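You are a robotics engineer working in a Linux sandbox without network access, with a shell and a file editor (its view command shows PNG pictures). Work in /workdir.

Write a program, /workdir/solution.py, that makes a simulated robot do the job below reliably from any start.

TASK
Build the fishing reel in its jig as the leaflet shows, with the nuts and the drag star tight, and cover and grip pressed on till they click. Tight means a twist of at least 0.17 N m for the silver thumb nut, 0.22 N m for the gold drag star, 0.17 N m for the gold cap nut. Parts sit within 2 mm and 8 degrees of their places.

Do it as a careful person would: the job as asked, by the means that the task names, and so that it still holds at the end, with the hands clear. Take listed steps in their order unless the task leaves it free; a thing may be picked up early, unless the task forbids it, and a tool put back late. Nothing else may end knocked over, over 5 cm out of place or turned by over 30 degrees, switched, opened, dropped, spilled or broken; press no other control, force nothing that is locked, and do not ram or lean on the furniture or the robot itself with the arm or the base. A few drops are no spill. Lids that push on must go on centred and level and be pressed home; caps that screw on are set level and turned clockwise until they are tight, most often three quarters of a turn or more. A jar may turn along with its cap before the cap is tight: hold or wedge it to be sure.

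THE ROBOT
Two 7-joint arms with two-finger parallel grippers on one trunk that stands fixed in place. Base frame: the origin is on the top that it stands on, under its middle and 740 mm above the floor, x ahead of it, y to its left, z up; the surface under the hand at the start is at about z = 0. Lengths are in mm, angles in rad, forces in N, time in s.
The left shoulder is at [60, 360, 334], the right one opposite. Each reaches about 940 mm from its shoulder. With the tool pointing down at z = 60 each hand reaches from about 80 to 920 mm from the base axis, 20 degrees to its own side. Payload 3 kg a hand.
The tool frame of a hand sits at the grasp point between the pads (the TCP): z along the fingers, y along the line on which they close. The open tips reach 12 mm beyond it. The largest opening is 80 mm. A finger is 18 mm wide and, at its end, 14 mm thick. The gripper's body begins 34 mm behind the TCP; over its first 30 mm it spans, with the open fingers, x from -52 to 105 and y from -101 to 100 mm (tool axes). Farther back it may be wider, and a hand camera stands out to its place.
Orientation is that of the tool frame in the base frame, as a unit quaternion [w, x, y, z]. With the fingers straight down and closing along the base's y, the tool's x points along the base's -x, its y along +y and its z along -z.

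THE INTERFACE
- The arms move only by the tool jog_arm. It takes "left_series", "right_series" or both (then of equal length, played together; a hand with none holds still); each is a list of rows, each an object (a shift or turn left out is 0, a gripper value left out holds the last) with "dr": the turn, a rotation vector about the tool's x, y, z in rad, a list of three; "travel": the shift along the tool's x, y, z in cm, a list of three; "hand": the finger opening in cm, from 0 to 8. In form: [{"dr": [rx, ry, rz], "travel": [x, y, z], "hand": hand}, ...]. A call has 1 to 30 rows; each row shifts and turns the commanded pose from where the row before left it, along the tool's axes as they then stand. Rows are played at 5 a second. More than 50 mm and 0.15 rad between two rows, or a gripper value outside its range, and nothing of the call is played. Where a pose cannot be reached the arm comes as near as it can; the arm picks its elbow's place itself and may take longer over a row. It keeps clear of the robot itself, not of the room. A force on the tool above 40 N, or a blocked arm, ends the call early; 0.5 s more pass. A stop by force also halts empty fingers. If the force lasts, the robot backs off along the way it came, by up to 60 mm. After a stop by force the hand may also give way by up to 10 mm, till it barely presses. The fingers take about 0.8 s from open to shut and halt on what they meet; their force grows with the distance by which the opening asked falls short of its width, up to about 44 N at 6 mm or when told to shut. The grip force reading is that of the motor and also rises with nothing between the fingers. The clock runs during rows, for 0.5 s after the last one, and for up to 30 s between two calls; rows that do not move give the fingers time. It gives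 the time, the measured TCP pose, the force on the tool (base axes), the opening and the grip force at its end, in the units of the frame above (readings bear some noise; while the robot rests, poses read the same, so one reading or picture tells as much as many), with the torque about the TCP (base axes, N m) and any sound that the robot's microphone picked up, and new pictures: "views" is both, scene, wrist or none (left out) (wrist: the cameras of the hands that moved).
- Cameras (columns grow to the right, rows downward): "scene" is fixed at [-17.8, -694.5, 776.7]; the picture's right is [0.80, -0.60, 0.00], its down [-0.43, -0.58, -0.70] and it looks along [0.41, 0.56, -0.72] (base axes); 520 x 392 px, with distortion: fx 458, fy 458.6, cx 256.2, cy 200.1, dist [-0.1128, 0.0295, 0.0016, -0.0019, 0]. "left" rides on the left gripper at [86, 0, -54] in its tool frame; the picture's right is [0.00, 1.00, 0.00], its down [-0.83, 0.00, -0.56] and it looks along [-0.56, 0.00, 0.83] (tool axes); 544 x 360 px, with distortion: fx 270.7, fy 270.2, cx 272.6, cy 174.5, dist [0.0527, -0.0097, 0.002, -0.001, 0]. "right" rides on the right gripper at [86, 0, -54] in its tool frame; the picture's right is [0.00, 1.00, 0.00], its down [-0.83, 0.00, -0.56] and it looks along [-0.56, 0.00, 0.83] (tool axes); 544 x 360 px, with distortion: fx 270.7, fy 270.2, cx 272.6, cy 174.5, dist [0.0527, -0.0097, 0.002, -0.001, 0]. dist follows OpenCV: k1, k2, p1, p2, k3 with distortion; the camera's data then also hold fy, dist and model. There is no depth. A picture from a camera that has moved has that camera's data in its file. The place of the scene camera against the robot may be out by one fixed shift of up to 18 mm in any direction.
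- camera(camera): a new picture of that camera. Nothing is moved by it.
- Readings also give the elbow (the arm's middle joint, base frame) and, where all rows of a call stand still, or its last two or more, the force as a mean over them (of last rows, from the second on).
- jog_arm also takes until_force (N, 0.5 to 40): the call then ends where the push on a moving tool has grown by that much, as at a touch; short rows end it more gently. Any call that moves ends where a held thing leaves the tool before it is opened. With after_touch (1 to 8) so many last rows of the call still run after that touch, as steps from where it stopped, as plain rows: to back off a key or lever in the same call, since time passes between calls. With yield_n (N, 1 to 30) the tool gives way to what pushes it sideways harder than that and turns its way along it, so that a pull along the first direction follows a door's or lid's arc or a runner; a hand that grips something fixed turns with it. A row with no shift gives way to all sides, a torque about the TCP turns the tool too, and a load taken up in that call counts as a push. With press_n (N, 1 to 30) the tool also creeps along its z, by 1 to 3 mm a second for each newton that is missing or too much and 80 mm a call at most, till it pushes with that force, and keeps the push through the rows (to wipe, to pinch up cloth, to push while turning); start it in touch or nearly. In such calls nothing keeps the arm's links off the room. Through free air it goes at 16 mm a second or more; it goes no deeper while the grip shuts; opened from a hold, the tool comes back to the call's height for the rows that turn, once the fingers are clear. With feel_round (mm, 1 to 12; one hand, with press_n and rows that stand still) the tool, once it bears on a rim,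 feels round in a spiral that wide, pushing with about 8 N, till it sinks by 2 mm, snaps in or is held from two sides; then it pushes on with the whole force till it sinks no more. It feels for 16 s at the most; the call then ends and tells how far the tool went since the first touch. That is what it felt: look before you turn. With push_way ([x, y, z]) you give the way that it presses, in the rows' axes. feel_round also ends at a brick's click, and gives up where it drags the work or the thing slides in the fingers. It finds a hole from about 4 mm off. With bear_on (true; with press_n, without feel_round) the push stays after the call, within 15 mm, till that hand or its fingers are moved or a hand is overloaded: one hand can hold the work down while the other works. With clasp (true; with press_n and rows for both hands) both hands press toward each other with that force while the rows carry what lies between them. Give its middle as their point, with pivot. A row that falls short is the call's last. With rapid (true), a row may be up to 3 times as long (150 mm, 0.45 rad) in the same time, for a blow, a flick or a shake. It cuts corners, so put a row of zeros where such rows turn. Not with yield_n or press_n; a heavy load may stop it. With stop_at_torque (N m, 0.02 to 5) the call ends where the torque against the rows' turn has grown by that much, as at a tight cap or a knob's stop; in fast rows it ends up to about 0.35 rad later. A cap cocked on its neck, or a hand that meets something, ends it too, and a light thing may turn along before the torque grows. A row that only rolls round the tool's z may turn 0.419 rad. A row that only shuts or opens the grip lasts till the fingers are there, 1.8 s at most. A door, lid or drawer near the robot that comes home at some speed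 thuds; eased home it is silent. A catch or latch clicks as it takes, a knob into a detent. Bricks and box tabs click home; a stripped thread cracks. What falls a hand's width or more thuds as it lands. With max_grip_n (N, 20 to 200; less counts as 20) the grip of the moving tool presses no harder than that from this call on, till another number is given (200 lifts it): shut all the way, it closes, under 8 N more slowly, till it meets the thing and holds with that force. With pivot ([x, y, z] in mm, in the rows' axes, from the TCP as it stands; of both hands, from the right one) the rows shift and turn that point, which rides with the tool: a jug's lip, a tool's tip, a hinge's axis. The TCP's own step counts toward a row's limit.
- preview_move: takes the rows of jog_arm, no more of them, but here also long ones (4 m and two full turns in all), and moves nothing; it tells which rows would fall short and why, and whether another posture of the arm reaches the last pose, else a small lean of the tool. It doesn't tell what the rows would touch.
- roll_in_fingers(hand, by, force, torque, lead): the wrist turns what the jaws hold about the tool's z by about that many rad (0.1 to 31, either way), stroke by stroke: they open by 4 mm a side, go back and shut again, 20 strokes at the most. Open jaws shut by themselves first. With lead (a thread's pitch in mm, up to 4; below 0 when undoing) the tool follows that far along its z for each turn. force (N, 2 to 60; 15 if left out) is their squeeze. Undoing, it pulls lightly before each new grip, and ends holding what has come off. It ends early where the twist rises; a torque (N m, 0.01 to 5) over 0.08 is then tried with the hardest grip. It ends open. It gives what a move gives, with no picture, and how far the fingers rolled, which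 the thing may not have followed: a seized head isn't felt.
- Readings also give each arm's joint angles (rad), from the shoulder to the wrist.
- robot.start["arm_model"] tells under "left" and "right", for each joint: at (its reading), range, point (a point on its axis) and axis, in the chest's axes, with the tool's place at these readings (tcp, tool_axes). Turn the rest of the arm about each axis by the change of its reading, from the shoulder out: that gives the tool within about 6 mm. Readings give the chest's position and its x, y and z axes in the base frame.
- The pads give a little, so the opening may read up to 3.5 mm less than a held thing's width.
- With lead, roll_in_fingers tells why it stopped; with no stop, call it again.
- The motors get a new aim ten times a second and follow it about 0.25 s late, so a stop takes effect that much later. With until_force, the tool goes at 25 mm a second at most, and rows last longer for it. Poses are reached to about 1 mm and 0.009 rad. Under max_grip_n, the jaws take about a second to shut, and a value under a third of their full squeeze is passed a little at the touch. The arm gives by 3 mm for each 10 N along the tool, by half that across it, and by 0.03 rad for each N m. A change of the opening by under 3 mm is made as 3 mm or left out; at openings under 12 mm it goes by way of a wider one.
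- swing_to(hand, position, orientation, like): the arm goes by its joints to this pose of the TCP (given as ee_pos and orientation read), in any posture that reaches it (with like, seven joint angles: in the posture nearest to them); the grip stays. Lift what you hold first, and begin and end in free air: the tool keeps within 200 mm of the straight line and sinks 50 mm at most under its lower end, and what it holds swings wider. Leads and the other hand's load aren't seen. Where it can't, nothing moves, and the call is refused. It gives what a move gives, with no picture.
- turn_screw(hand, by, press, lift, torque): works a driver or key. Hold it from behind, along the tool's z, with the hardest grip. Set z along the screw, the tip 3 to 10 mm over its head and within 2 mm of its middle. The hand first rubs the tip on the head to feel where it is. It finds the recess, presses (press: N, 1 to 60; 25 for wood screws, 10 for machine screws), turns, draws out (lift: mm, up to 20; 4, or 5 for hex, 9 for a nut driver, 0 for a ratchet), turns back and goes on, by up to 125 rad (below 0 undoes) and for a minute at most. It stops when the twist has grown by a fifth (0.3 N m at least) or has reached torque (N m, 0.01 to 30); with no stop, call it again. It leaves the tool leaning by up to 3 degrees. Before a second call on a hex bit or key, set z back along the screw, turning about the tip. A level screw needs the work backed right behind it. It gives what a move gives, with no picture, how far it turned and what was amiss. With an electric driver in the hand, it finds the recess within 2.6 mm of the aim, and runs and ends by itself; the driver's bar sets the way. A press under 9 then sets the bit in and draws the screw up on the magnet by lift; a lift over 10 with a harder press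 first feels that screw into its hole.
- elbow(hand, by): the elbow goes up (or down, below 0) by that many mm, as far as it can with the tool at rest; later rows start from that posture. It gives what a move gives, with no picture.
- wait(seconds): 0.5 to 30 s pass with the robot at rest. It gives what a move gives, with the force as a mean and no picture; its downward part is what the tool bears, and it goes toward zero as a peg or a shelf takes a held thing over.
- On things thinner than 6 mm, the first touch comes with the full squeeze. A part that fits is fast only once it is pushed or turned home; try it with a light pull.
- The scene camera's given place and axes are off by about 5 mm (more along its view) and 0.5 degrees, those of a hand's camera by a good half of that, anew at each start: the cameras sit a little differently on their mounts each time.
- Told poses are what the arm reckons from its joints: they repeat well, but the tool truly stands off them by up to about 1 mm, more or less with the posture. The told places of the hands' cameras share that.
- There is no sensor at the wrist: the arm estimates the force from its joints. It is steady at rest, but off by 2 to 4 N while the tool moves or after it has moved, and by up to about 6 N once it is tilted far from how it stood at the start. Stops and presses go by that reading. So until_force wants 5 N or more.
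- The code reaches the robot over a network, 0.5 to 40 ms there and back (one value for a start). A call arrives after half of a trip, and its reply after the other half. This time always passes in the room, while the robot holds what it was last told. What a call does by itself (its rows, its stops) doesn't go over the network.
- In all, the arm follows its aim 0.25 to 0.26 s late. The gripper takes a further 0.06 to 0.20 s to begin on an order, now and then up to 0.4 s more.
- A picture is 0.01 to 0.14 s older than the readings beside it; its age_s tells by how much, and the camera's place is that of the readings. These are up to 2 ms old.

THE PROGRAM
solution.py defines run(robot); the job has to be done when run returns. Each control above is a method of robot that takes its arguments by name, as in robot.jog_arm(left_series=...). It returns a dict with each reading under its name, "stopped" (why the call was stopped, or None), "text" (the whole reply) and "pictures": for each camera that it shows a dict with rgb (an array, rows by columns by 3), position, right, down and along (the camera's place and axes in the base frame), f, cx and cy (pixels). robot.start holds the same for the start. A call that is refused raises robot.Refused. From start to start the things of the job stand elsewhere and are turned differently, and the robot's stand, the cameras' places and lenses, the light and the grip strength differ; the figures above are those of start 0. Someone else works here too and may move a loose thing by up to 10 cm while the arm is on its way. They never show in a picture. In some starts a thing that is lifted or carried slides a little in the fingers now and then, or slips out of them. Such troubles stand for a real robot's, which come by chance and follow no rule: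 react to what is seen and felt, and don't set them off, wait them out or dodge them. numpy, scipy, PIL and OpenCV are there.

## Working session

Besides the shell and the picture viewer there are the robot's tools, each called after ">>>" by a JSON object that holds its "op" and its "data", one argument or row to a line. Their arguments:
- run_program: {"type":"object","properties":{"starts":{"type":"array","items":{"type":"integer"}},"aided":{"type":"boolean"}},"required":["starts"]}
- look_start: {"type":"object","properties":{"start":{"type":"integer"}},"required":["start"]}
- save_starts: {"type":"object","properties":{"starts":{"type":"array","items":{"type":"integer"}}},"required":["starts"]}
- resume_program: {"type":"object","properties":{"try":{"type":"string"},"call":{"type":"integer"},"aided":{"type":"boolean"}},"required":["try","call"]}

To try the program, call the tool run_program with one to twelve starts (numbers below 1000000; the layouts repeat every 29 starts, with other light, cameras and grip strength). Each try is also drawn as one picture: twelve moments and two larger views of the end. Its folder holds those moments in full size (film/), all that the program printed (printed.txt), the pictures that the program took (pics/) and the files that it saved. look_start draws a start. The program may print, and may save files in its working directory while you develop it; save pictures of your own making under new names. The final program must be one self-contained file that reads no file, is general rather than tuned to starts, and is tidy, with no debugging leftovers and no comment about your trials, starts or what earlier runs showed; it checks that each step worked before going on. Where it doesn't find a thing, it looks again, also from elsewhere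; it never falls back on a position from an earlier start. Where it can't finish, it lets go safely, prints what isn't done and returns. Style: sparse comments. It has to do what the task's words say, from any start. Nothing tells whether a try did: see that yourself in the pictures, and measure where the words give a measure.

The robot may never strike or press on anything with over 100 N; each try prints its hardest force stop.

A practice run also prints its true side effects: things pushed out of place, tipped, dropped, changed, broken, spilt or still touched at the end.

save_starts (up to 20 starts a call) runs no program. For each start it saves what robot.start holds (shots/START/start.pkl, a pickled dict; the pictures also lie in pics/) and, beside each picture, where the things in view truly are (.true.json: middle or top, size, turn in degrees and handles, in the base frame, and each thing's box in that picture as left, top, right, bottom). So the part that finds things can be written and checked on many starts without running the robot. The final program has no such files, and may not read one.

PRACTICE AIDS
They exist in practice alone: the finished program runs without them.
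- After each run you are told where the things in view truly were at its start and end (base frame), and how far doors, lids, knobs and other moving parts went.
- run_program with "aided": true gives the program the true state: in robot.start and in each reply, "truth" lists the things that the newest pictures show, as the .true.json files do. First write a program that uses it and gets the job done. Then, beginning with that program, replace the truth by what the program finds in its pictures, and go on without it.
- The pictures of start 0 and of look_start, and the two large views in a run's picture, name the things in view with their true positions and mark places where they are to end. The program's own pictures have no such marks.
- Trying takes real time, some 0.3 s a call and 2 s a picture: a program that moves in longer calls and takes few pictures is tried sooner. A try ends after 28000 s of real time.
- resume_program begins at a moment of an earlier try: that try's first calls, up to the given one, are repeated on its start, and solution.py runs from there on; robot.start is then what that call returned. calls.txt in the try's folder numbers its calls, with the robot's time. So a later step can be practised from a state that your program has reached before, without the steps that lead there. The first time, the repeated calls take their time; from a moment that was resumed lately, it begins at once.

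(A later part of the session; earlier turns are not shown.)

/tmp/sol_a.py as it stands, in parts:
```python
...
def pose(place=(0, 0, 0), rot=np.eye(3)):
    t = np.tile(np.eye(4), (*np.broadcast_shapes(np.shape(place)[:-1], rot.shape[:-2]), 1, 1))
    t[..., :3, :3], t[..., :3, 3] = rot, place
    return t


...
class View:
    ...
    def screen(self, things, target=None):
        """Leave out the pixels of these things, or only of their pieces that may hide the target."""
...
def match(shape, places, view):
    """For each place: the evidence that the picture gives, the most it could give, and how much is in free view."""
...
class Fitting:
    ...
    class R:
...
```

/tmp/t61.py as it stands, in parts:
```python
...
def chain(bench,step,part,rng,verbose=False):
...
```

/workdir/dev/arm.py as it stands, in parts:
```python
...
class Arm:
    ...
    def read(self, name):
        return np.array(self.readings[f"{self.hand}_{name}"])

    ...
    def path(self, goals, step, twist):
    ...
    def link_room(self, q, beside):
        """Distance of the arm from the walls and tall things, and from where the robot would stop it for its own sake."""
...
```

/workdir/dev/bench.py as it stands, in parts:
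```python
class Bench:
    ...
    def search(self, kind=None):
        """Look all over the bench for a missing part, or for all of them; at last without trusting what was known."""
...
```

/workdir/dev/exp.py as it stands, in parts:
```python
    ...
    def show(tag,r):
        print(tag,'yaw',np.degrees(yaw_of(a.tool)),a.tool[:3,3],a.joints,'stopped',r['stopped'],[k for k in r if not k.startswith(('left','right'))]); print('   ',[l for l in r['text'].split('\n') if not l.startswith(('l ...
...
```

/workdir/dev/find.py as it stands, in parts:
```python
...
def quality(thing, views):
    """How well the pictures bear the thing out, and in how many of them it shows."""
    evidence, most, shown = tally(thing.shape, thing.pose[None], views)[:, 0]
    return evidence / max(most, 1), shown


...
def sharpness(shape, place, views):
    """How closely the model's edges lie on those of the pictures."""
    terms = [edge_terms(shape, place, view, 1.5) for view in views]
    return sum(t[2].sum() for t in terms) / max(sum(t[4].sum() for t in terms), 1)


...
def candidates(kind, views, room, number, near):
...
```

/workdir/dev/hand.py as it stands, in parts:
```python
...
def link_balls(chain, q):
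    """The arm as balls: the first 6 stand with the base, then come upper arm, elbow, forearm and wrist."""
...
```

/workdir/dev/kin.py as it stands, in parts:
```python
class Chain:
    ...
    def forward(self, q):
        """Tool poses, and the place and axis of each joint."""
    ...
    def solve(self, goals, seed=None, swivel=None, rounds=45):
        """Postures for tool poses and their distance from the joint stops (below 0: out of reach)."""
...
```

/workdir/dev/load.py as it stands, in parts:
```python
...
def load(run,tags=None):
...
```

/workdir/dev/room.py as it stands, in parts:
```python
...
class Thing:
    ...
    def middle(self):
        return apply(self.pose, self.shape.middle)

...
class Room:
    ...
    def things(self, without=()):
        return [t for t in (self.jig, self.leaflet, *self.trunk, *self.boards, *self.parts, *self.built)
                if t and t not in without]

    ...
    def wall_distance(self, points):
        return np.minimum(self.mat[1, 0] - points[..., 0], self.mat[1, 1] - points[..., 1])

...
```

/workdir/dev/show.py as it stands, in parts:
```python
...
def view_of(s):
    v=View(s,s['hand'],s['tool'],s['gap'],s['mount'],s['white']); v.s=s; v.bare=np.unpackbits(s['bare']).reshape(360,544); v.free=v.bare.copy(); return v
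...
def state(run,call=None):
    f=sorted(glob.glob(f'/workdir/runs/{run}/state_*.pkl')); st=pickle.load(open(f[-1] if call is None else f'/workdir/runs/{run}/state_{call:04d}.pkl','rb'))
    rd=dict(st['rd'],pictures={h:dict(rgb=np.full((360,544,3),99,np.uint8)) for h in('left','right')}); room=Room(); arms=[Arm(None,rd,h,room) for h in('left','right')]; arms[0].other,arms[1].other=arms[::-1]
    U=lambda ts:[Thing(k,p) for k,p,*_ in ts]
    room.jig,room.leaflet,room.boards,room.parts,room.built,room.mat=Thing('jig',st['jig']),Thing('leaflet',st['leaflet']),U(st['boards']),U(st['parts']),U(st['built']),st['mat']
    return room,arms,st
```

View /tmp/m.png

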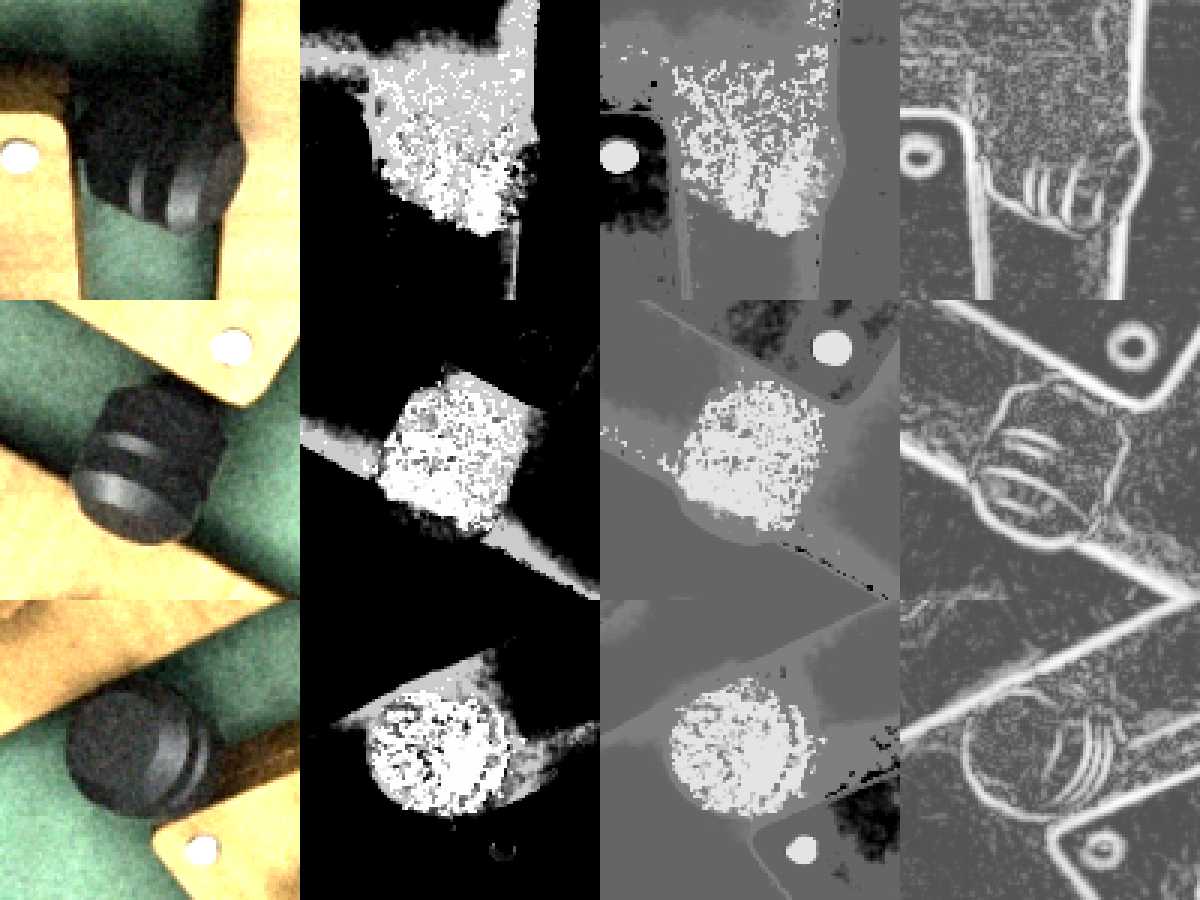

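```bash
cat > /tmp/t94.py <<'E'
import sys; sys.argv=['x']
exec(open('/workdir/dev/show.py').read())
np.set_printoptions(precision=2)
from collections import defaultdict
convincing=lambda p,v:True
rng=np.random.default_rng(0); R=defaultdict(list)
for run in ['035_start58','035_start63','034_start42','034_start41','034_start47','035_start66','035_start74']:
    fs=sorted(glob.glob(f'/workdir/runs/{run}/shots_*.pkl')); sts=sorted(glob.glob(f'/workdir/runs/{run}/state_*.pkl'))
    for f in fs[-5:]:
        S=pickle.load(open(f,'rb')); L=[s for s in S if any(t in('inspect','gone') for t,_ in s['notes'])][:2]
        if not L: continue
        room,arms,st=state(run,int(sts[int(os.path.basename(f)[6:8])][-8:-4])); views=[view_of(s) for s in L]
        T=Thing(*L[0]['notes'][0][1][0]); room.parts.append(T)
        for k in ('grip','pinion'):
            for v in views: v.screen(room.things())
            for p in sorted(candidates(k,views,room,3,None),key=lambda t:-t.score)[:2]:
                q,sh=quality(p,views)
                if sh>1.2 and np.linalg.norm(p.middle-T.middle)<130:
                    for v in views: v.screen(room.things([p]),p)
                    R[k].append((round(q,2),round(sharpness(p.shape,p.pose,views),2),run[9:],L[0]['n'],tuple(p.middle.round())))
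for k,L in R.items(): print(k,len(L),*sorted(L)[::-1][:10],sep='\n')
E
cd /tmp; time python3 t94.py
```

```text
real	0m49.585s
user	0m59.986s
sys	0m0.489s
```

```bash
cd /workdir/runs/035_start44; awk '/== STEP 2/{f=1} /== STEP 3/{f=0} f' log.txt | cut -c1-260 | head -40; grep -E "^(26[5-9]|27[0-9]|28[0-5]) |refused" trace.txt | cut -c1-330 | head -40
```

```text
[246] == STEP 2 foot t 520.00 real 1245.02 cpu 297.63 MB 449
[258] plan foot (282.46 458.34 13.47) 90.00 <-0.5 -0.3 -0.5 y-25.0 t90> False 8.55 left drop 0.00 hold (-3.00 0.00 51.00) lean -90.00 cpu 54.48
[270]   there? 0.71 0.73 1.00 False 0
[270]   pick shift (-0.85 -0.61 0.56) tilt 90.00 <0.4 0.3 -1.0 y-25.0 t90> q (0.78 1.91) (0.15 0.39 0.21 0.40 0.39)
[273]   gap 56.30 57 18.20 (-0.20 -0.02 -0.00) (1.40 -0.40 1.50)
[276] !! FORCE 276 left jog_arm stopped in row 11 (left hand): the arm was blocked (forearm on something outside); the commanded pose is now the measure
[276] TROUBLE the left arm did not get through: stopped in row 11 (left hand): the arm was blocked (forearm on something outside); the commanded pose is now the measured one
[278] !! FORCE 278 left jog_arm stopped in row 2 (left hand): the arm was blocked (forearm on something outside); the commanded pose is now the measured
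[278] TROUBLE the left arm did not get through: stopped in row 2 (left hand): the arm was blocked (forearm on something outside); the commanded pose is now the measured one
[284]    held (-0.10 0.46 0.37) px 1.84 (0.51 0.28 0.28 0.23) true <-1.1 0.7 0.8 y-150.0 t90>
[286]   set down (464.00 313.57 19.45) 0.65
[297] plan foot (480.14 286.38 12.95) 90.00 <-0.1 -0.4 0.0 y-150.0 t90> True 2.17 left drop 34.00 hold (-3.00 0.00 58.50) lean 60.00 cpu 3.32
[305]   there? 0.73 0.34 1.00 False 0
[305] TROUBLE the foot seems to have been moved
[315] plan foot (479.96 286.50 13.04) 90.00 <0.0 -0.5 -0.0 y-150.0 t90> True 2.17 left drop 34.00 hold (-3.00 0.00 58.50) lean 60.00 cpu 2.55
[323]   there? 0.74 0.35 1.00 False 1
[323]   pick shift (-0.76 0.64 0.33) tilt 90.00 <0.8 -1.1 -0.4 y-150.0 t90> q (0.49 1.81) (0.38 0.20 0.26 0.28 0.30)
[326]   gap 56.50 57 18.90 (-0.20 -0.20 -0.07) (0.10 -0.80 2.40)
[336]    held (0.06 -0.27 0.05) px 1.37 (0.63 0.46 0.46 0.46) true <-0.7 0.7 1.1 y90.0 t180>
[336]   host tail plate (0.08 -0.42 -0.39) (0.01 0.02 -0.05) (0.37 0.34 0.34 0.24 0.24) yaw 0.13 -
[338]    held (-0.17 0.09 0.53) px 1.01 (0.65 0.52 0.36 0.37) true <-0.4 0.6 1.4 y90.0 t180>
[339]    lower 0.14 (1.40 -1.70 4.40) False {'hardest press of base, trunk or arm so far': '41 N', 'stops so far': 2}
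[339]   inserted (-0.14 0.21 34.14) drop 34.00 inside 68.40
[347]   host tail plate (0.54 -0.12 0.20) (0.02 0.08 -0.16) (0.29 0.25 0.25 0.20 0.20) yaw -0.04 -
[347]   check (0.26 3.10 4.58 6.07 7.45) (0.59 0.44 0.43 0.35 0.31) 0 (-0.49 0.40 0.26) true <-0.4 -0.7 0.2 y90.0 t180>
265 585.8 left swing_to {'position': '(545.73 364.37 196.50)', 'like': '(-0.66 0.02 0.81 2.52 1.78 0.05 -0.92)'} -> (545.40 364.30 196.20) q (-0.49 0.02 0.63 2.52 1.80 0.05 -0.94) F (0.50 -1.70 3.70) gap 70.9  
266 588.1 left swing_to {'position': '(318.77 457.85 127.94)', 'like': '(-1.43 0.24 1.21 2.59 2.67 -0.51 -1.82)'} -> (318.60 457.70 127.60) q (-1.46 0.25 1.25 2.60 2.64 -0.51 -1.79) F (2.00 0.20 -0.70) gap 70.9  
267 589.6 left swing_to {'position': '(365.54 475.54 77.94)', 'like': '(-0.91 0.41 0.69 2.43 2.54 -0.46 -1.72)'} -> (365.90 475.30 77.60) q (-0.93 0.42 0.73 2.44 2.50 -0.47 -1.67) F (0.60 -0.90 0.50) gap 70.9  
269 591.0 left swing_to {'position': '(290.54 475.54 67.94)', 'like': '(-1.21 0.34 0.97 2.72 2.25 -0.36 -1.41)'} -> (290.60 475.50 68.10) q (-1.23 0.34 0.99 2.72 2.22 -0.36 -1.38) F (1.70 -0.60 1.00) gap 70.9  
271 593.5 left jog_arm {'left_series': 2, 'until_force': '12'} -> (289.70 474.90 35.30) q (-0.86 0.35 0.67 2.77 1.97 -0.24 -1.07) F (-0.30 0.00 1.60) gap 70.9  
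272 594.8 left jog_arm {'left_series': 4, 'until_force': '8'} -> (289.80 475.00 23.40) q (-0.58 0.34 0.41 2.78 1.90 -0.14 -0.96) F (1.30 -0.40 1.60) gap 70.9  
273 596.3 left jog_arm {'left_series': 1, 'max_grip_n': '20'} -> (289.80 475.10 23.50) q (-0.58 0.34 0.41 2.78 1.90 -0.14 -0.96) F (1.40 -0.40 1.50) gap 56.3  
275 597.9 left jog_arm {'left_series': 4} -> (289.30 474.70 68.80) q (-1.26 0.35 1.03 2.73 2.19 -0.37 -1.35) F (1.10 0.10 0.10) gap 56.3  
  refused left swing_to (510.11 345.72 138.51) like (-0.55 0.09 0.69 2.62 1.46 0.15 -0.61) from (-1.26 0.35 1.03 2.73 2.19 -0.37 -1.35) swing_to was refused: it found no way there; nothing moved
276 601.7 left jog_arm {'left_series': 11} -> (492.10 376.30 125.60) q (-1.21 0.48 1.31 2.49 1.90 -0.28 -1.24) F (0.30 -1.90 1.80) gap 56.3 {'the left forearm leant on something, up to 45 N': '', 'hardest press of base, trunk or arm so far': '32 N', 'stops so far': 1} stopped in row 11 (left hand): the arm was blocked (forearm o
277 603.3 left wait {'seconds': '1.00'} -> (491.80 376.60 125.30) q (-1.21 0.48 1.31 2.49 1.90 -0.28 -1.24) F (0.40 -1.00 1.70) gap 56.3 {'the left forearm leant on something, up to 5 N': '', 'hardest press of base, trunk or arm so far': '32 N', 'stops so far': 1} 
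  refused left swing_to (529.19 354.35 109.47) like (-0.67 0.27 0.78 2.56 1.25 0.01 -1.98) from (-1.21 0.48 1.31 2.49 1.90 -0.28 -1.24) swing_to was refused: it found no way there; nothing moved
278 604.8 left jog_arm {'left_series': 15} -> (494.30 377.30 125.20) q (-1.20 0.48 1.31 2.50 1.87 -0.28 -1.27) F (-0.60 0.10 2.60) gap 56.3 {'the left forearm leant on something, up to 44 N': '', 'hardest press of base, trunk or arm so far': '41 N', 'stops so far': 2} stopped in row 2 (left hand): the arm was blocked (forearm on
279 606.3 left wait {'seconds': '1.00'} -> (494.30 377.00 125.20) q (-1.20 0.48 1.31 2.50 1.87 -0.28 -1.27) F (-0.60 0.00 2.70) gap 56.3 {'hardest press of base, trunk or arm so far': '41 N', 'stops so far': 2} 
  refused left swing_to (563.65 299.73 191.91) like (-1.16 0.13 1.33 2.54 1.12 0.18 -1.19) from (-1.20 0.48 1.31 2.50 1.87 -0.28 -1.27) swing_to was refused: it found no way there; nothing moved
280 609.3 left jog_arm {'left_series': 10} -> (563.10 300.30 191.90) q (-1.14 0.12 1.31 2.54 1.13 0.19 -1.20) F (1.20 -0.30 2.10) gap 56.3 {'hardest press of base, trunk or arm so far': '41 N', 'stops so far': 2} 
281 611.2 left swing_to {'position': '(489.59 269.23 177.45)', 'like': '(-1.11 -0.22 1.36 2.58 0.37 0.64 -1.10)'} -> (489.40 268.90 177.40) q (-1.12 -0.24 1.38 2.58 0.40 0.64 -1.13) F (0.90 -2.00 -0.70) gap 56.3 {'hardest press of base, trunk or arm so far': '41 N', 'stops so far': 2} 
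282 612.9 left swing_to {'position': '(512.83 278.44 150.09)', 'like': '(-0.88 0.12 1.03 2.55 -0.25 0.52 -0.66)'} -> (512.50 278.70 150.20) q (-0.89 0.12 1.04 2.55 -0.25 0.52 -0.66) F (1.00 0.70 1.30) gap 56.3 {'hardest press of base, trunk or arm so far': '41 N', 'stops so far': 2} 
283 614.4 left swing_to {'position': '(489.59 269.23 47.45)', 'like': '(-0.65 0.47 0.71 2.51 -0.87 0.39 -0.22)'} -> (489.40 269.00 47.30) q (-0.66 0.47 0.71 2.51 -0.88 0.39 -0.21) F (1.80 -0.10 -0.10) gap 56.3 {'hardest press of base, trunk or arm so far': '41 N', 'stops so far': 2} 
285 616.0 left jog_arm {'left_series': 2, 'until_force': '12'} -> (489.80 269.60 32.40) q (-0.61 0.51 0.65 2.49 -0.94 0.38 -0.17) F (0.30 0.60 0.60) gap 56.3 {'hardest press of base, trunk or arm so far': '41 N', 'stops so far': 2} 
```

```bash
cd /workdir; cat dev/kin.py dev/room.py; cd runs; for r in 03[245]_*; do echo $r $(grep -c refused $r/trace.txt) $(grep -c swing_to $r/trace.txt) $(grep -o "the [a-z ]* leant[^']*" $r/trace.txt | head -3); done
```

```text
class Chain:
    """Kinematics of one arm, for batches of postures."""

    def __init__(self, model, chest_pos, chest_axes):
        axes = np.array(chest_axes, float)
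        self.at = np.array(model["at"])
        self.low, self.high = np.array(model["range"]).T
        self.point = np.array(model["point"]) @ axes + chest_pos
        self.axis = unit(np.array(model["axis"]) @ axes)
        self.tool = pose(np.array(model["tcp"]) @ axes + chest_pos, (np.array(model["tool_axes"]) @ axes).T)

    def forward(self, q):
        """Tool poses, and the place and axis of each joint."""
        q = np.atleast_2d(q)
        rot, shift = np.tile(np.eye(3), (len(q), 1, 1)), np.zeros((len(q), 3))
        points, axes = [], []
        for j in range(7):
            points.append(rot @ self.point[j] + shift)
            axes.append(rot @ self.axis[j])
            k, a = skew(self.axis[j]), (q[:, j] - self.at[j])[:, None, None]
            rot = rot @ (np.eye(3) + np.sin(a) * k + (1 - np.cos(a)) * (k @ k))
            shift = points[-1] - rot @ self.point[j]
        tool = np.tile(np.eye(4), (len(q), 1, 1))
        tool[:, :3, :3] = rot @ self.tool[:3, :3]
        tool[:, :3, 3] = rot @ self.tool[:3, 3] + shift
        return tool, np.stack(points, 1), np.stack(axes, 1)

    def slack(self, q):
        return np.minimum(q - self.low, self.high - q)

    def rolled(self, q, angles):
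        """Postures with the hand turned about its own z, and the wrist's distance from its stops."""
        q = q + np.outer(angles, np.eye(7)[6]) * np.sign(self.axis[6] @ self.tool[:3, 2])
        return q, self.slack(q)[:, 6]

    def solve(self, goals, seed=None, swivel=None, rounds=45):
        """Postures for tool poses and their distance from the joint stops (below 0: out of reach)."""
        goals = np.reshape(goals, (-1, 4, 4))
        q = self.guess(goals, swivel) if seed is None else np.array(np.broadcast_to(seed, (len(goals), 7)))
        for i in range(rounds):
            tool, points, axes = self.forward(q)
            miss = np.hstack([(goals[:, :3, 3] - tool[:, :3, 3]) / 300, rotvec(goals[:, :3, :3] @ tool[:, :3, :3].mT)])
            jac = np.concatenate([np.cross(axes, tool[:, None, :3, 3] - points) / 300, axes], 2).mT
            ease = np.clip(self.slack(q) / 0.25, 0.02, 1)[:, :, None]
            inverse = ease * jac.mT @ np.linalg.inv(jac @ (ease * jac.mT) + 1e-4 * np.eye(6))
            wish = np.zeros_like(q)
            if i < rounds - 6:
                wish = 0.5 * (np.exp((self.low - q) / 0.2) - np.exp((q - self.high) / 0.2))
                if swivel is not None:
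                    wish[:, 2] += 0.3 * (swivel - q[:, 2])
            step = wish + (inverse @ (miss - (jac @ wish[..., None])[..., 0])[..., None])[..., 0]
            step /= np.maximum(1, np.abs(step).max(1, keepdims=True) / 0.35)
            q = np.clip(q + step, self.low, self.high)
        return q, np.where(np.linalg.norm(miss, axis=1) < 0.002, self.slack(q).min(1), -1)

    def guess(self, goals, swivel):
        reach = goals[:, :3, 3] - 200 * goals[:, :3, 2] - self.point[0]
        q = np.tile([0, -0.2, 0, 2.3, 0, 1.1, 0.0], (len(goals), 1))
        q[:, 0] = np.arctan2(reach[:, 1], np.maximum(reach[:, 0], 30)) * self.axis[0, 2] - 0.8 * swivel
        q[:, 2] = swivel
        tool, _, axes = self.forward(q)
        x, want = tool[:, :3, 0], goals[:, :3, 0]
        roll = np.arctan2((np.cross(x, want) * axes[:, 6]).sum(1), (x * want).sum(1))
        middle = (self.low[6] + self.high[6]) / 2
        q[:, 6] = np.clip(middle + wrap(roll - middle), self.low[6] + 0.1, self.high[6] - 0.1)
        return q
def within(points, cloud, margin):
    """Those of the points that lie in the box round the cloud."""
    for axis in (2, 1, 0):
        points = points[(points[:, axis] > cloud[..., axis].min() - margin) & (points[:, axis] < cloud[..., axis].max() + margin)]
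    return points


class Thing:
    def __init__(self, kind, place, score=0.0):
        self.kind, self.shape, self.pose, self.score = kind, shape_of(kind), place, score

    @property
    def middle(self):
        return apply(self.pose, self.shape.middle)

    @property
    def points(self):
        return apply(self.pose, self.shape.shell)

    def touches(self, other):
        return (np.linalg.norm(self.middle - other.middle) < self.shape.radius + other.shape.radius + 3
                and cKDTree(other.points).query(self.points[::2], distance_upper_bound=3.5)[0].min() < 3.5)

    def lies_in(self, other):
        """Whether a good part of this body lies within the other's outline."""
        if np.linalg.norm(self.middle - other.middle) > 90:
            return False
        points, facets = apply(inv(other.pose) @ self.pose, self.shape.skin[::5]), other.shape.facets
        return (points @ facets[:, :3].T + facets[:, 3] < 3).all(1).mean() > 0.3


class Assembly:
    """Things that sit on each other, as one shape for the fit of edges."""

    def __init__(self, things, place):
        self.members, self.outlooks = [(thing.shape, inv(place) @ thing.pose) for thing in things], []
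        self.point = np.vstack([apply(own, shape.point) for shape, own in self.members])
        self.tangent = np.vstack([shape.tangent @ own[:3, :3].T for shape, own in self.members])
        self.length, self.middle = np.hstack([shape.length for shape, _ in self.members]), np.zeros(3)

    def seen_edges(self, eye):
        for earlier, index in self.outlooks:
            if np.linalg.norm(eye - earlier) < 20:
                return index, None
        starts = np.cumsum([0] + [len(shape.point) for shape, _ in self.members])
        index = np.hstack([start + shape.seen_edges(apply(inv(own), eye))[0] for start, (shape, own) in zip(starts, self.members)])
        for start, end, (shape, own) in zip(starts, starts[1:], self.members):
            points = self.point[index] + 1.5 * unit(eye - self.point[index])
            index = index[(index >= start) & (index < end) | ~shape.hides(apply(inv(own), points), apply(inv(own), eye))]
        self.outlooks.append((eye, index))
        return index, None


class Room:
    """What is known to stand on the bench."""

    def __init__(self):
        self.jig = self.leaflet = None
        self.trunk, self.boards, self.parts, self.built = [Thing("post", pose()), Thing("pole", pose())], [], [], []
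        self.mat, self.voids = np.array([[0.0, -500], [630, 590]]), []

    def things(self, without=()):
        return [t for t in (self.jig, self.leaflet, *self.trunk, *self.boards, *self.parts, *self.built)
                if t and t not in without]

    def remove(self, thing):
        for group in (self.parts, self.built):
            group[:] = [t for t in group if t is not thing]

    def seats(self, kind):
        board, spots = SEATS.get(kind, (0, []))
        return apply(self.boards[board].pose, np.reshape(spots, (-1, 3)))

    def floor(self, points, margin=0.0):
        """Height of the flat top under each point."""
        height = np.zeros(points.shape[:-1])
        for slab in filter(None, (*self.boards, self.jig)):
            (dx, dy, top), local = slab.shape.clouds[0].max(0), np.abs(apply(inv(slab.pose), points))
            height = np.maximum(height, top * ((local[..., 0] < dx + margin) & (local[..., 1] < dy + margin)))
        return height

    def plain_floor(self, thing, same):
        """The height on which a thing must rest squarely, if it has nothing to lean on."""
        for seat in self.seats(thing.kind):
            if np.linalg.norm(thing.middle - thing.shape.middle - seat) < 3.5:
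                return None if any(thing.touches(t) for t in self.parts if t is not same) else seat[2]
        heights = np.r_[self.floor(thing.points, 2), self.floor(thing.points, -2)]
        if np.ptp(heights) == 0 and not any(thing.touches(t) for t in self.things([same])):
            return heights[0]

    def wall_distance(self, points):
        return np.minimum(self.mat[1, 0] - points[..., 0], self.mat[1, 1] - points[..., 1])

    def on_bench(self, points):
        return ((points[..., :2] > self.mat[0]) & (points[..., :2] < self.mat[1])).all(-1)

    def points(self, without=()):
        return np.vstack([thing.points for thing in self.things(without)])

    def hand_room(self, tools, gap, points, cap=20.0):
        """For each tool pose: the hand's distance from things and walls, and its height over the flat tops."""
        room, over = np.full((2, len(tools)), cap)
        for boxes, corners, spare in ((BODY_BOXES, BODY_CORNERS, 1), (FINGER_BOXES, np.vstack(finger_clouds(gap)), 0)):
            corners = from_tools(tools, corners)
            over = np.minimum(over, (corners[..., 2] - self.floor(corners, 2)).min(1) - spare)
            room = np.minimum(room, self.wall_distance(corners).min(1) - 5)
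            around = within(points, corners, cap)
            for i in range(0, len(tools) if len(around) else 0, 16):
                near = within(around, corners[i:i + 16], cap)
                if len(near):
                    near = into_tools(tools[i:i + 16], near[::2] if spare and len(near) > 600 else near)
                    if not spare:
                        near[..., 1] = np.abs(near[..., 1]) - gap / 2
                    room[i:i + 16] = np.minimum(room[i:i + 16], box_distance(near, boxes).min(1) - spare)
        return room, over
032_start30 0 452
032_start32 0 389
032_start33 0 443
032_start35 1 444
032_start36 2 389
032_start39 0 374
034_start41 0 440
034_start42 2 719
034_start44 0 273
034_start46 1 510
034_start47 0 479
034_start72 0 441
034_start74 0 711
035_start32 0 394
035_start36 1 396
035_start44 3 493 the left forearm leant on something, up to 45 N the left forearm leant on something, up to 5 N the left forearm leant on something, up to 44 N
035_start58 2 978
035_start63 6 492
035_start66 1 534
035_start74 2 628
```

```bash
cd /workdir; cat dev/hand.py; cat > /tmp/t95.py <<'E'
import sys,re; sys.argv=['x']
exec(open('/workdir/dev/show.py').read())
np.set_printoptions(precision=0)
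P=lambda s:np.array(s.split(),float)
for run in sorted(os.path.basename(r) for r in glob.glob('/workdir/runs/03[245]_*')):
    L=open(f'/workdir/runs/{run}/trace.txt').read().split('\n'); sts=[int(f[-8:-4]) for f in sorted(glob.glob(f'/workdir/runs/{run}/state_*.pkl'))]
    for i,l in enumerate(L):
        m=re.match(r'\s+refused (\w+) swing_to \((.*?)\) like \((.*?)\) from \((.*?)\) (.*)',l)
        if not m: continue
        n=int(L[i+1].split()[0]); room,arms,st=state(run,max([s for s in sts if s<n] or sts[:1])); arm=arms[m[1]=='right']
        q=np.linspace(P(m[4]),P(m[3]),6); tools,balls,r=link_balls(arm.chain,q)
        after=P(re.search(r' q \((.*?)\)',L[i+1])[1])
        print(run[4:],n,m[1],tools[0,:3,3],tools[-1,:3,3],m[5][22:70],'\n    wall',(room.wall_distance(balls)-r).min(1),'q3',q[[0,-1],3].round(2).tolist(),'after dq',np.abs(after-q[-1]).max().round(2), 'wall',(room.wall_distance(link_balls(arm.chain,after)[1])-r).min().round())
E
python3 /tmp/t95.py
```

```text
CAMERA, CAMERA_AXIS = np.array([86.0, 0, -54]), unit(np.array([-0.563, 0, 0.826]))

# Boxes in the tool frame: middle, half sizes, pitch. A finger's y counts from its pad.
BODY_BOXES = [((0, 0, -44), (18.5, 103, 10), 0), ((0, 0, -65), (21, 104, 11), 0), ((0, 0, -97), (25, 104, 21), 0),
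              ((-40, 0, -64), (13, 16.5, 19), 0), ((93, 0, -67), (13, 13, 13), -0.6), ((55, 0, -86), (33, 5, 5), -0.35),
              ((0, 22, -143), (46, 70, 28), 0)]
FINGER_BOXES = [((0, 7.8, 2.1), (9.2, 7.8, 10.1), 0), ((0, 15, -14), (10, 7, 6), 0), ((0, 19, -27), (10.5, 7, 7), 0)]
CORNERS = np.argwhere(np.ones((2, 2, 2))) * 2.0 - 1
BODY_CORNERS = np.vstack([CORNERS * half @ turn(Y * pitch).T + middle for middle, half, pitch in BODY_BOXES])


def box_distance(points, boxes):
    least = np.full(points.shape[:-1], np.inf, np.float32)
    for middle, half, pitch in boxes:
        x, y, z = (points[..., i] - np.float32(middle[i]) for i in range(3))
        if pitch:
            c, s = np.float32([np.cos(pitch), np.sin(pitch)])
            x, z = c * x - s * z, s * x + c * z
        x, y, z = (np.abs(v) - np.float32(h) for v, h in zip((x, y, z), half))
        outside = np.sqrt(np.maximum(x, 0) ** 2 + np.maximum(y, 0) ** 2 + np.maximum(z, 0) ** 2)
        least = np.minimum(least, outside + np.minimum(np.maximum(np.maximum(x, y), z), 0))
    return least


def hand_distance(points, gap):
    """Distance of points in the tool frame from the hand."""
    beside = points.copy()
    beside[..., 1] = np.abs(points[..., 1]) - gap / 2
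    return np.minimum(box_distance(points, BODY_BOXES), box_distance(beside, FINGER_BOXES))


def finger_clouds(gap):
    return [(CORNERS * half + middle + Y * gap / 2) * [1, side, 1] for middle, half, _ in FINGER_BOXES for side in (1, -1)]


def into_tools(tools, points):
    return ((points - tools[:, None, :3, 3]) @ tools[:, :3, :3]).astype(np.float32)


def from_tools(tools, points):
    return points @ tools[:, :3, :3].mT + tools[:, None, :3, 3]


def link_balls(chain, q):
    """The arm as balls: the first 6 stand with the base, then come upper arm, elbow, forearm and wrist."""
    tool, p, a = chain.forward(q)
    shoulder, elbow, wrist = p[:, 0], p[:, 3], p[:, 4]
    foot, bend = shoulder * [1, 1, 0], wrist + unit(a[:, 4]) * ((elbow - wrist) * a[:, 4]).sum(1, keepdims=True)
    balls = [(foot + [-10, 0, 30], 88), (foot + Z * 100, 75), (foot + Z * 175, 62), (foot + Z * 250, 68),
             (shoulder + 65 * a[:, 1], 66), (shoulder - 65 * a[:, 1], 66)]
    balls += [(shoulder + t * (p[:, 2] - shoulder), 64) for t in (0.35, 0.6, 0.85)]
    balls += [(elbow + s * a[:, 3], 62) for s in (-50, 50)]
    balls += [(wrist + t * (bend - wrist) - s * np.sign(shoulder[:, 1:2]) * a[:, 5], radius)
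              for t, s, radius in ((0.9, 0, 60), (0.7, 0, 60), (0.5, 30, 70), (0.27, 65, 58), (0, 78, 58), (0, 5, 56))]
    balls += [(tool[:, :3, 3] - d * tool[:, :3, 2], 48) for d in (185, 240)]
    return tool, np.stack([b[0] for b in balls], 1), np.array([b[1] for b in balls], float)


def view_poses(target, distances, slopes, headings):
    """Tool poses whose camera looks at the target, sloping from the vertical."""
    tools = []
    for distance, slope, heading in product(distances, slopes, headings):
        rot = turn(Z * deg(heading)) @ turn(Y * (np.arcsin(-CAMERA_AXIS[0]) - deg(slope))) @ DOWN
        tools.append(pose(target - rot @ (CAMERA + distance * CAMERA_AXIS), rot))
    return np.array(tools)
start35 1244 right [ 253. -369.   60.] [ 546. -500.  245.] it found no way there; nothing moved 
    wall [352. 322. 295. 255. 214. 181.] q3 [2.9, 2.54] after dq 0.3 wall 181.0
start36 908 left [ 191. -366.  160.] [ 182. -383.   66.] it found no way there; nothing moved 
    wall [132. 134. 135. 136. 137. 138.] q3 [1.12, 0.96] after dq 0.05 wall 136.0
start36 923 left [ 189. -365.  124.] [ 184. -383.   66.] it found no way there; nothing moved 
    wall [125. 125. 126. 127. 127. 128.] q3 [1.19, 1.05] after dq 0.04 wall 128.0
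start42 121 left [370. 340. 129.] [290. 152. 125.] it found no way there; nothing moved 
    wall [112. 120. 131. 147. 167. 190.] q3 [2.64, 2.67] after dq 0.13 wall 192.0
start42 1589 left [151. -23. 191.] [225.  92. 258.] it found no way there; nothing moved 
    wall [239. 238. 237. 236. 235. 233.] q3 [2.22, 2.42] after dq 0.07 wall 230.0
start46 1460 right [ 373. -182.   72.] [ 378. -184.   52.] it found no way there; nothing moved 
    wall [219. 223. 231. 240. 234. 230.] q3 [2.75, 2.7] after dq 0.22 wall 231.0
start36 892 left [ 191. -365.  156.] [ 179. -381.   62.] it found no way there; nothing moved 
    wall [132. 134. 135. 136. 138. 139.] q3 [1.08, 0.92] after dq 0.08 wall 137.0
start44 276 left [291. 475.  69.] [509. 343. 138.] it found no way there; nothing moved 
    wall [ 13.  37.  61.  84. 106. 119.] q3 [2.73, 2.62] after dq 0.66 wall 8.0
start44 278 left [495. 377. 127.] [529. 357. 110.] it found no way there; nothing moved 
    wall [ 8. 24. 41. 57. 73. 88.] q3 [2.49, 2.56] after dq 0.71 wall 9.0
start44 280 left [494. 373. 125.] [563. 302. 191.] it found no way there; nothing moved 
    wall [  9.  28.  46.  66.  86. 106.] q3 [2.5, 2.54] after dq 0.02 wall 110.0
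start58 1299 right [ 353. -439.  123.] [ 505. -310.  151.] it found no way there; nothing moved 
    wall [182. 163. 152. 147. 151. 163.] q3 [2.5, 2.55] after dq 0.3 wall 143.0
start58 1300 right [ 503. -306.  151.] [415. -28. 199.] it found no way there; nothing moved 
    wall [143. 163. 194. 218. 232. 258.] q3 [2.48, 2.6] after dq 0.94 wall 258.0
start63 229 left [168. 472. 296.] [135. 437. 348.] it found no way there; nothing moved 
    wall [ 79.  86.  94. 101. 109. 110.] q3 [2.92, 2.87] after dq 0.12 wall 112.0
start63 683 left [316. 321. 121.] [467. 224. 122.] it found no way there; nothing moved 
    wall [ 87. 100. 114. 121. 116. 112.] q3 [2.67, 2.58] after dq 0.35 wall 114.0
start63 684 left [465. 224. 122.] [446.  34. 151.] it found no way there; nothing moved 
    wall [114. 111. 109. 108. 110. 112.] q3 [2.5, 2.51] after dq 1.66 wall 112.0
start63 685 left [448.  36. 148.] [481. -32. 143.] it found no way there; nothing moved 
    wall [112. 110. 109. 109. 108. 109.] q3 [2.06, 2.23] after dq 0.54 wall 109.0
start63 686 left [482. -27. 140.] [460. -80. 177.] it found no way there; nothing moved 
    wall [109. 109. 110. 110. 112. 113.] q3 [2.09, 2.25] after dq 1.0 wall 109.0
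start63 687 left [461. -79. 180.] [ 450. -131.  151.] it found no way there; nothing moved 
    wall [109. 109. 108. 109. 109. 110.] q3 [1.97, 2.12] after dq 0.7 wall 109.0
start66 1036 left [ 73. -39. 154.] [208. -24. 208.] it found no way there; nothing moved 
    wall [202. 202. 202. 202. 202. 202.] q3 [2.19, 2.33] after dq 0.03 wall 202.0
start74 882 left [318. 344. 121.] [182. 272.  59.] it found no way there; nothing moved 
    wall [182. 206. 229. 233. 230. 227.] q3 [2.65, 2.97] after dq 0.27 wall 237.0
start74 907 left [319. 341. 121.] [182. 272.  59.] it found no way there; nothing moved 
    wall [183. 207. 229. 234. 230. 227.] q3 [2.65, 2.97] after dq 0.36 wall 239.0
```

```bash
cd /workdir; cat > /tmp/t96.py <<'E'
import sys,re; sys.argv=['x']
exec(open('/workdir/dev/show.py').read())
np.set_printoptions(precision=0)
P=lambda s:np.array(s.split(),float)
for run in sorted(os.path.basename(r) for r in glob.glob('/workdir/runs/03[245]_*')):
    L=open(f'/workdir/runs/{run}/trace.txt').read().split('\n'); sts=[int(f[-8:-4]) for f in sorted(glob.glob(f'/workdir/runs/{run}/state_*.pkl'))]
    print(run,state(run)[0].mat[1]-state(run)[0].jig.pose[:2,3])
    for i,l in enumerate(L):
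        m=re.match(r'\s+refused (\w+) swing_to \((.*?)\) like \((.*?)\) from \((.*?)\) (.*)',l)
        if not m: continue
        n=int(L[i+1].split()[0]); room,arms,st=state(run,max([s for s in sts if s<n] or sts[:1])); arm=arms[m[1]=='right']
        after=P(re.search(r' q \((.*?)\)',L[i+1])[1]); T=arm.chain.forward(after)[0]
        pred,sl=arm.chain.solve(T,P(m[4]))
        print('   ',n,'ball err',np.abs(np.subtract(*link_balls(arm.chain,[pred[0],after])[1])).max().round(),'plan err',np.abs(np.subtract(*link_balls(arm.chain,[P(m[3]),after])[1])).max().round(),'room pred/after',arm.link_room(np.array([pred[0],after]),arm.other.home))
E
python3 /tmp/t96.py
```

```text
032_start30 [411. 597.]
032_start32 [413. 598.]
032_start33 [411. 600.]
032_start35 [411. 603.]
    1244 ball err 258.0 plan err 17.0 room pred/after [133.  77.]
032_start36 [411. 598.]
    908 ball err 17.0 plan err 9.0 room pred/after [ 9. 11.]
    923 ball err 27.0 plan err 15.0 room pred/after [ 7. 10.]
032_start39 [411. 600.]
034_start41 [411. 597.]
034_start42 [411. 591.]
    121 ball err 53.0 plan err 8.0 room pred/after [103.  96.]
    1589 ball err 341.0 plan err 4.0 room pred/after [-49. 130.]
034_start44 [411. 600.]
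034_start46 [411. 597.]
    1460 ball err 161.0 plan err 13.0 room pred/after [ 40. 107.]
034_start47 [411. 597.]
034_start72 [411. 603.]
034_start74 [410. 594.]
035_start32 [413. 598.]
035_start36 [411. 598.]
    892 ball err 20.0 plan err 11.0 room pred/after [3. 3.]
035_start44 [414. 600.]
    276 ball err 28.0 plan err 132.0 room pred/after [14.  3.]
    278 ball err 24.0 plan err 88.0 room pred/after [15.  4.]
    280 ball err 144.0 plan err 3.0 room pred/after [ -9. 105.]
035_start58 [413. 597.]
    1299 ball err 1.0 plan err 22.0 room pred/after [138. 138.]
    1300 ball err 189.0 plan err 59.0 room pred/after [143. 131.]
035_start63 [411. 600.]
    229 ball err 79.0 plan err 40.0 room pred/after [ 1. 15.]
    683 ball err 3.0 plan err 30.0 room pred/after [138. 138.]
    684 ball err 32.0 plan err 178.0 room pred/after [ 72. 110.]
    685 ball err 12.0 plan err 60.0 room pred/after [150. 163.]
    686 ball err 24.0 plan err 122.0 room pred/after [128. 144.]
    687 ball err 22.0 plan err 80.0 room pred/after [158. 174.]
035_start66 [411. 600.]
    1036 ball err 0.0 plan err 2.0 room pred/after [18. 18.]
035_start74 [413. 595.]
    882 ball err 15.0 plan err 18.0 room pred/after [  1. -17.]
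    907 ball err 1.0 plan err 37.0 room pred/after [-1. -3.]
```

```bash
cd /workdir/runs/035_start66; awk '/== STEP 2/{f=1} /== STEP 3/{f=0} f' log.txt | cut -c1-220 | head -32;  awk '/== STEP 5/{f=1} /== STEP 6/{f=0} f' log.txt | cut -c1-220 | head -50
```

```text
[221] == STEP 2 foot t 491.00 real 1138.79 cpu 258.90 MB 443
[229] plan foot (278.78 208.54 23.22) 90.00 <-0.8 0.5 -0.2 y0.0 t90> False 4.32 right drop 0.00 hold (-3.00 0.00 49.50) lean -75.00 cpu 26.42
[239]   there? 0.71 0.83 1.00 False 0
[239]   pick shift (0.41 0.50 -0.14) tilt 90.00 <-1.2 -0.0 -0.1 y0.0 t90> q (0.78 1.96) (0.25 0.38 0.42 0.35 0.29)
[242]   gap 56.50 57 17.80 (0.06 -0.14 0.38) (-0.60 3.50 0.10)
[249]    held (-0.11 0.23 -0.35) px 1.14 (0.64 0.26 0.26 0.28) true <-0.3 0.1 0.5 y-90.0 t90>
[251]   set down (452.00 20.12 19.45) 0.20
[260] plan foot (420.22 19.36 12.99) 90.00 <-0.2 0.6 0.0 y-90.0 t90> False 3.92 left drop 0.00 hold (-3.00 0.00 49.50) lean -75.00 cpu 52.38
[270]   there? 0.80 0.67 1.00 False 0
[270]   pick shift (-0.55 1.06 0.67) tilt 90.00 <0.3 -0.4 -0.7 y-90.0 t90> q (0.79 2.00) (0.14 0.26 0.17 0.39 0.31)
[273]   gap 56.50 57 18.40 (0.13 -0.53 0.17) (1.60 -0.80 -1.00)
[279]    held (-0.01 -0.14 0.17) px 0.49 (0.60 0.48 0.48 0.41) true <0.5 0.8 1.4 y-120.0 t90>
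[281]   set down (377.29 306.12 29.45) 0.68
[289] plan foot (404.86 290.04 22.94) 90.00 <0.1 -0.0 0.1 y-120.0 t90> True 6.77 left drop 50.00 hold (-9.00 0.00 43.50) lean 60.00 cpu 10.70
[297]   there? 0.77 0.50 1.00 False 0
[297]   pick shift (0.84 -0.48 0.45) tilt 90.00 <-0.7 0.4 -0.4 y-120.0 t90> q (0.58 1.85) (0.17 0.36 0.44 0.26 0.34)
[299] TROUBLE something is in the way at the foot
[308] plan foot (405.06 289.78 22.89) 90.00 <-0.1 0.2 0.1 y-120.0 t90> True 7.45 left drop 50.00 hold (-9.00 0.00 43.50) lean 60.00 cpu 12.47
[315]   there? 0.76 0.52 1.00 False 0
[315]   pick shift (0.41 -0.20 0.18) tilt 90.00 <-0.5 0.4 -0.1 y-120.0 t90> q (0.58 1.85) (0.36 0.33 0.42 0.25 0.36)
[317] TROUBLE something is in the way at the foot
[329] plan foot (405.32 290.02 23.04) 90.00 <-0.3 -0.0 -0.0 y-120.0 t90> True 7.74 left drop 50.00 hold (-9.00 0.00 43.50) lean 60.00 cpu 12.48
[340]   there? 0.78 0.50 1.00 False 0
[340]   pick shift (0.33 -0.20 0.06) tilt 90.00 <-0.7 0.2 -0.1 y-120.0 t90> q (0.50 1.87) (0.39 0.40 0.27 0.15 0.34)
[342] TROUBLE something is in the way at the foot
[351] plan foot (405.17 289.96 22.89) 90.00 <-0.2 0.0 0.1 y-120.0 t90> True 8.12 right drop 50.00 hold (-9.00 0.00 43.50) lean 60.00 cpu 13.71
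[362]   there? 0.73 0.52 1.00 False 0
[362]   pick shift (0.65 0.16 -0.32) tilt 90.00 <-0.8 -0.1 0.4 y-120.0 t90> q (0.62 1.84) (0.31 0.32 0.28 0.27 0.24)
[365]   gap 56.50 57 17.60 (-1.57 -0.25 -0.54) (-2.30 2.00 2.70)
[376]    held (-0.80 0.07 0.33) px 1.30 (0.57 0.46 0.47 0.48) true <-1.0 -0.0 -0.3 y-90.0 t0>
[376]   host tail plate (0.35 0.27 0.44) (0.04 -0.02 -0.54) (0.25 0.24 0.19 0.13 0.14) yaw -0.29 -
[378]    held (-0.89 0.07 0.60) px 0.89 (0.52 0.47 0.47 0.47) true <-1.5 -0.1 -0.2 y-90.0 t0>
[450] == STEP 5 head plate t 989.50 real 1896.42 cpu 443.85 MB 443
[457] plan head plate (586.10 445.32 37.24) 0.00 <-0.1 0.7 0.8 y-175.0 t0> True 0.06 left drop 0.00 hold (-25.00 0.00 46.50) lean 15.00 cpu 1.14
[464]   there? 0.66 0.54 1.00 False 0
[464]   pick shift (-0.28 0.10 0.23) tilt 0.00 <0.2 0.6 0.5 y-175.0 t0> q (0.50 2.00) (0.34 0.30 0.29 0.30)
[467]   gap 11.80 12 19.00 (0.11 0.27 0.30) (0.90 0.30 0.40)
[468]   holes 0.00
[476]    held (-0.20 -0.08 -0.00) px 0.43 (0.41 0.29 0.29 0.30) true <0.3 -1.8 2.2 y-85.0 t6>
[476]   host tail plate (-0.89 -0.20 -0.02) (-0.02 0.02 0.08) (0.38 0.25 0.29 0.20 0.20) yaw -0.37 -
[478]    held (-0.02 -0.01 -0.10) px 0.16 (0.40 0.29 0.29 0.29) true <0.9 -1.5 2.9 y-85.0 t6>
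[479]    lower 16.46 (0.10 -0.80 -1.80) True 
[503]    felt nothing
[504]   inserted (0.56 0.17 18.56) drop 0.00 inside 17.80
[504] TROUBLE the head plate does not go in
[509]    held (-0.04 -0.24 -0.26) px 0.77 (0.42 0.32 0.30 0.30) true <1.3 -2.1 1.7 y-175.0 t4>
[511]   set down (420.00 5.80 0.00) -0.34
[519] plan head plate (422.67 5.68 37.21) 0.00 <0.3 0.3 0.8 y-174.0 t0> True 0.17 left drop 0.00 hold (-25.00 0.00 45.00) lean 15.00 cpu 0.59
[526]   there? 0.52 0.56 0.96 False 0
[526]   pick shift (-0.58 0.38 -0.30) tilt 0.00 <0.9 -0.1 1.1 y-174.0 t0> q (0.49 1.96) (0.32 0.30 0.29 0.29)
[529]   gap 11.50 12 19.30 (-0.27 -0.43 -0.37) (0.10 0.10 -0.40)
[530]   holes -0.50
[535]    held (0.03 0.10 0.06) px 0.58 (0.74 0.42 0.41 0.49) true <0.3 0.4 -0.5 y-90.0 t0>
[535]   host tail plate (0.04 -0.31 0.45) (-0.06 0.02 0.76) (0.35 0.25 0.28 0.19 0.20) yaw 0.38 -
[537]    held (-0.01 -0.06 0.06) px 0.45 (0.72 0.43 0.43 0.50) true <0.3 0.2 -0.1 y-89.0 t0>
[538]    lower 0.62 (1.50 -1.00 -4.60) False 
[538]   inserted (0.05 -0.00 3.62) drop 0.00 inside 17.80
[545]   host tail plate (0.10 0.47 -0.66) (-0.03 0.01 -0.27) (0.35 0.19 0.22 0.15 0.17) yaw 0.11 -
[545]   check (-0.20 5.75 7.38 3.91) (0.62 0.48 0.46 0.46) 0 (-0.25 -0.18 -0.20) true <0.3 0.2 -0.0 y-90.0 t0>
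```

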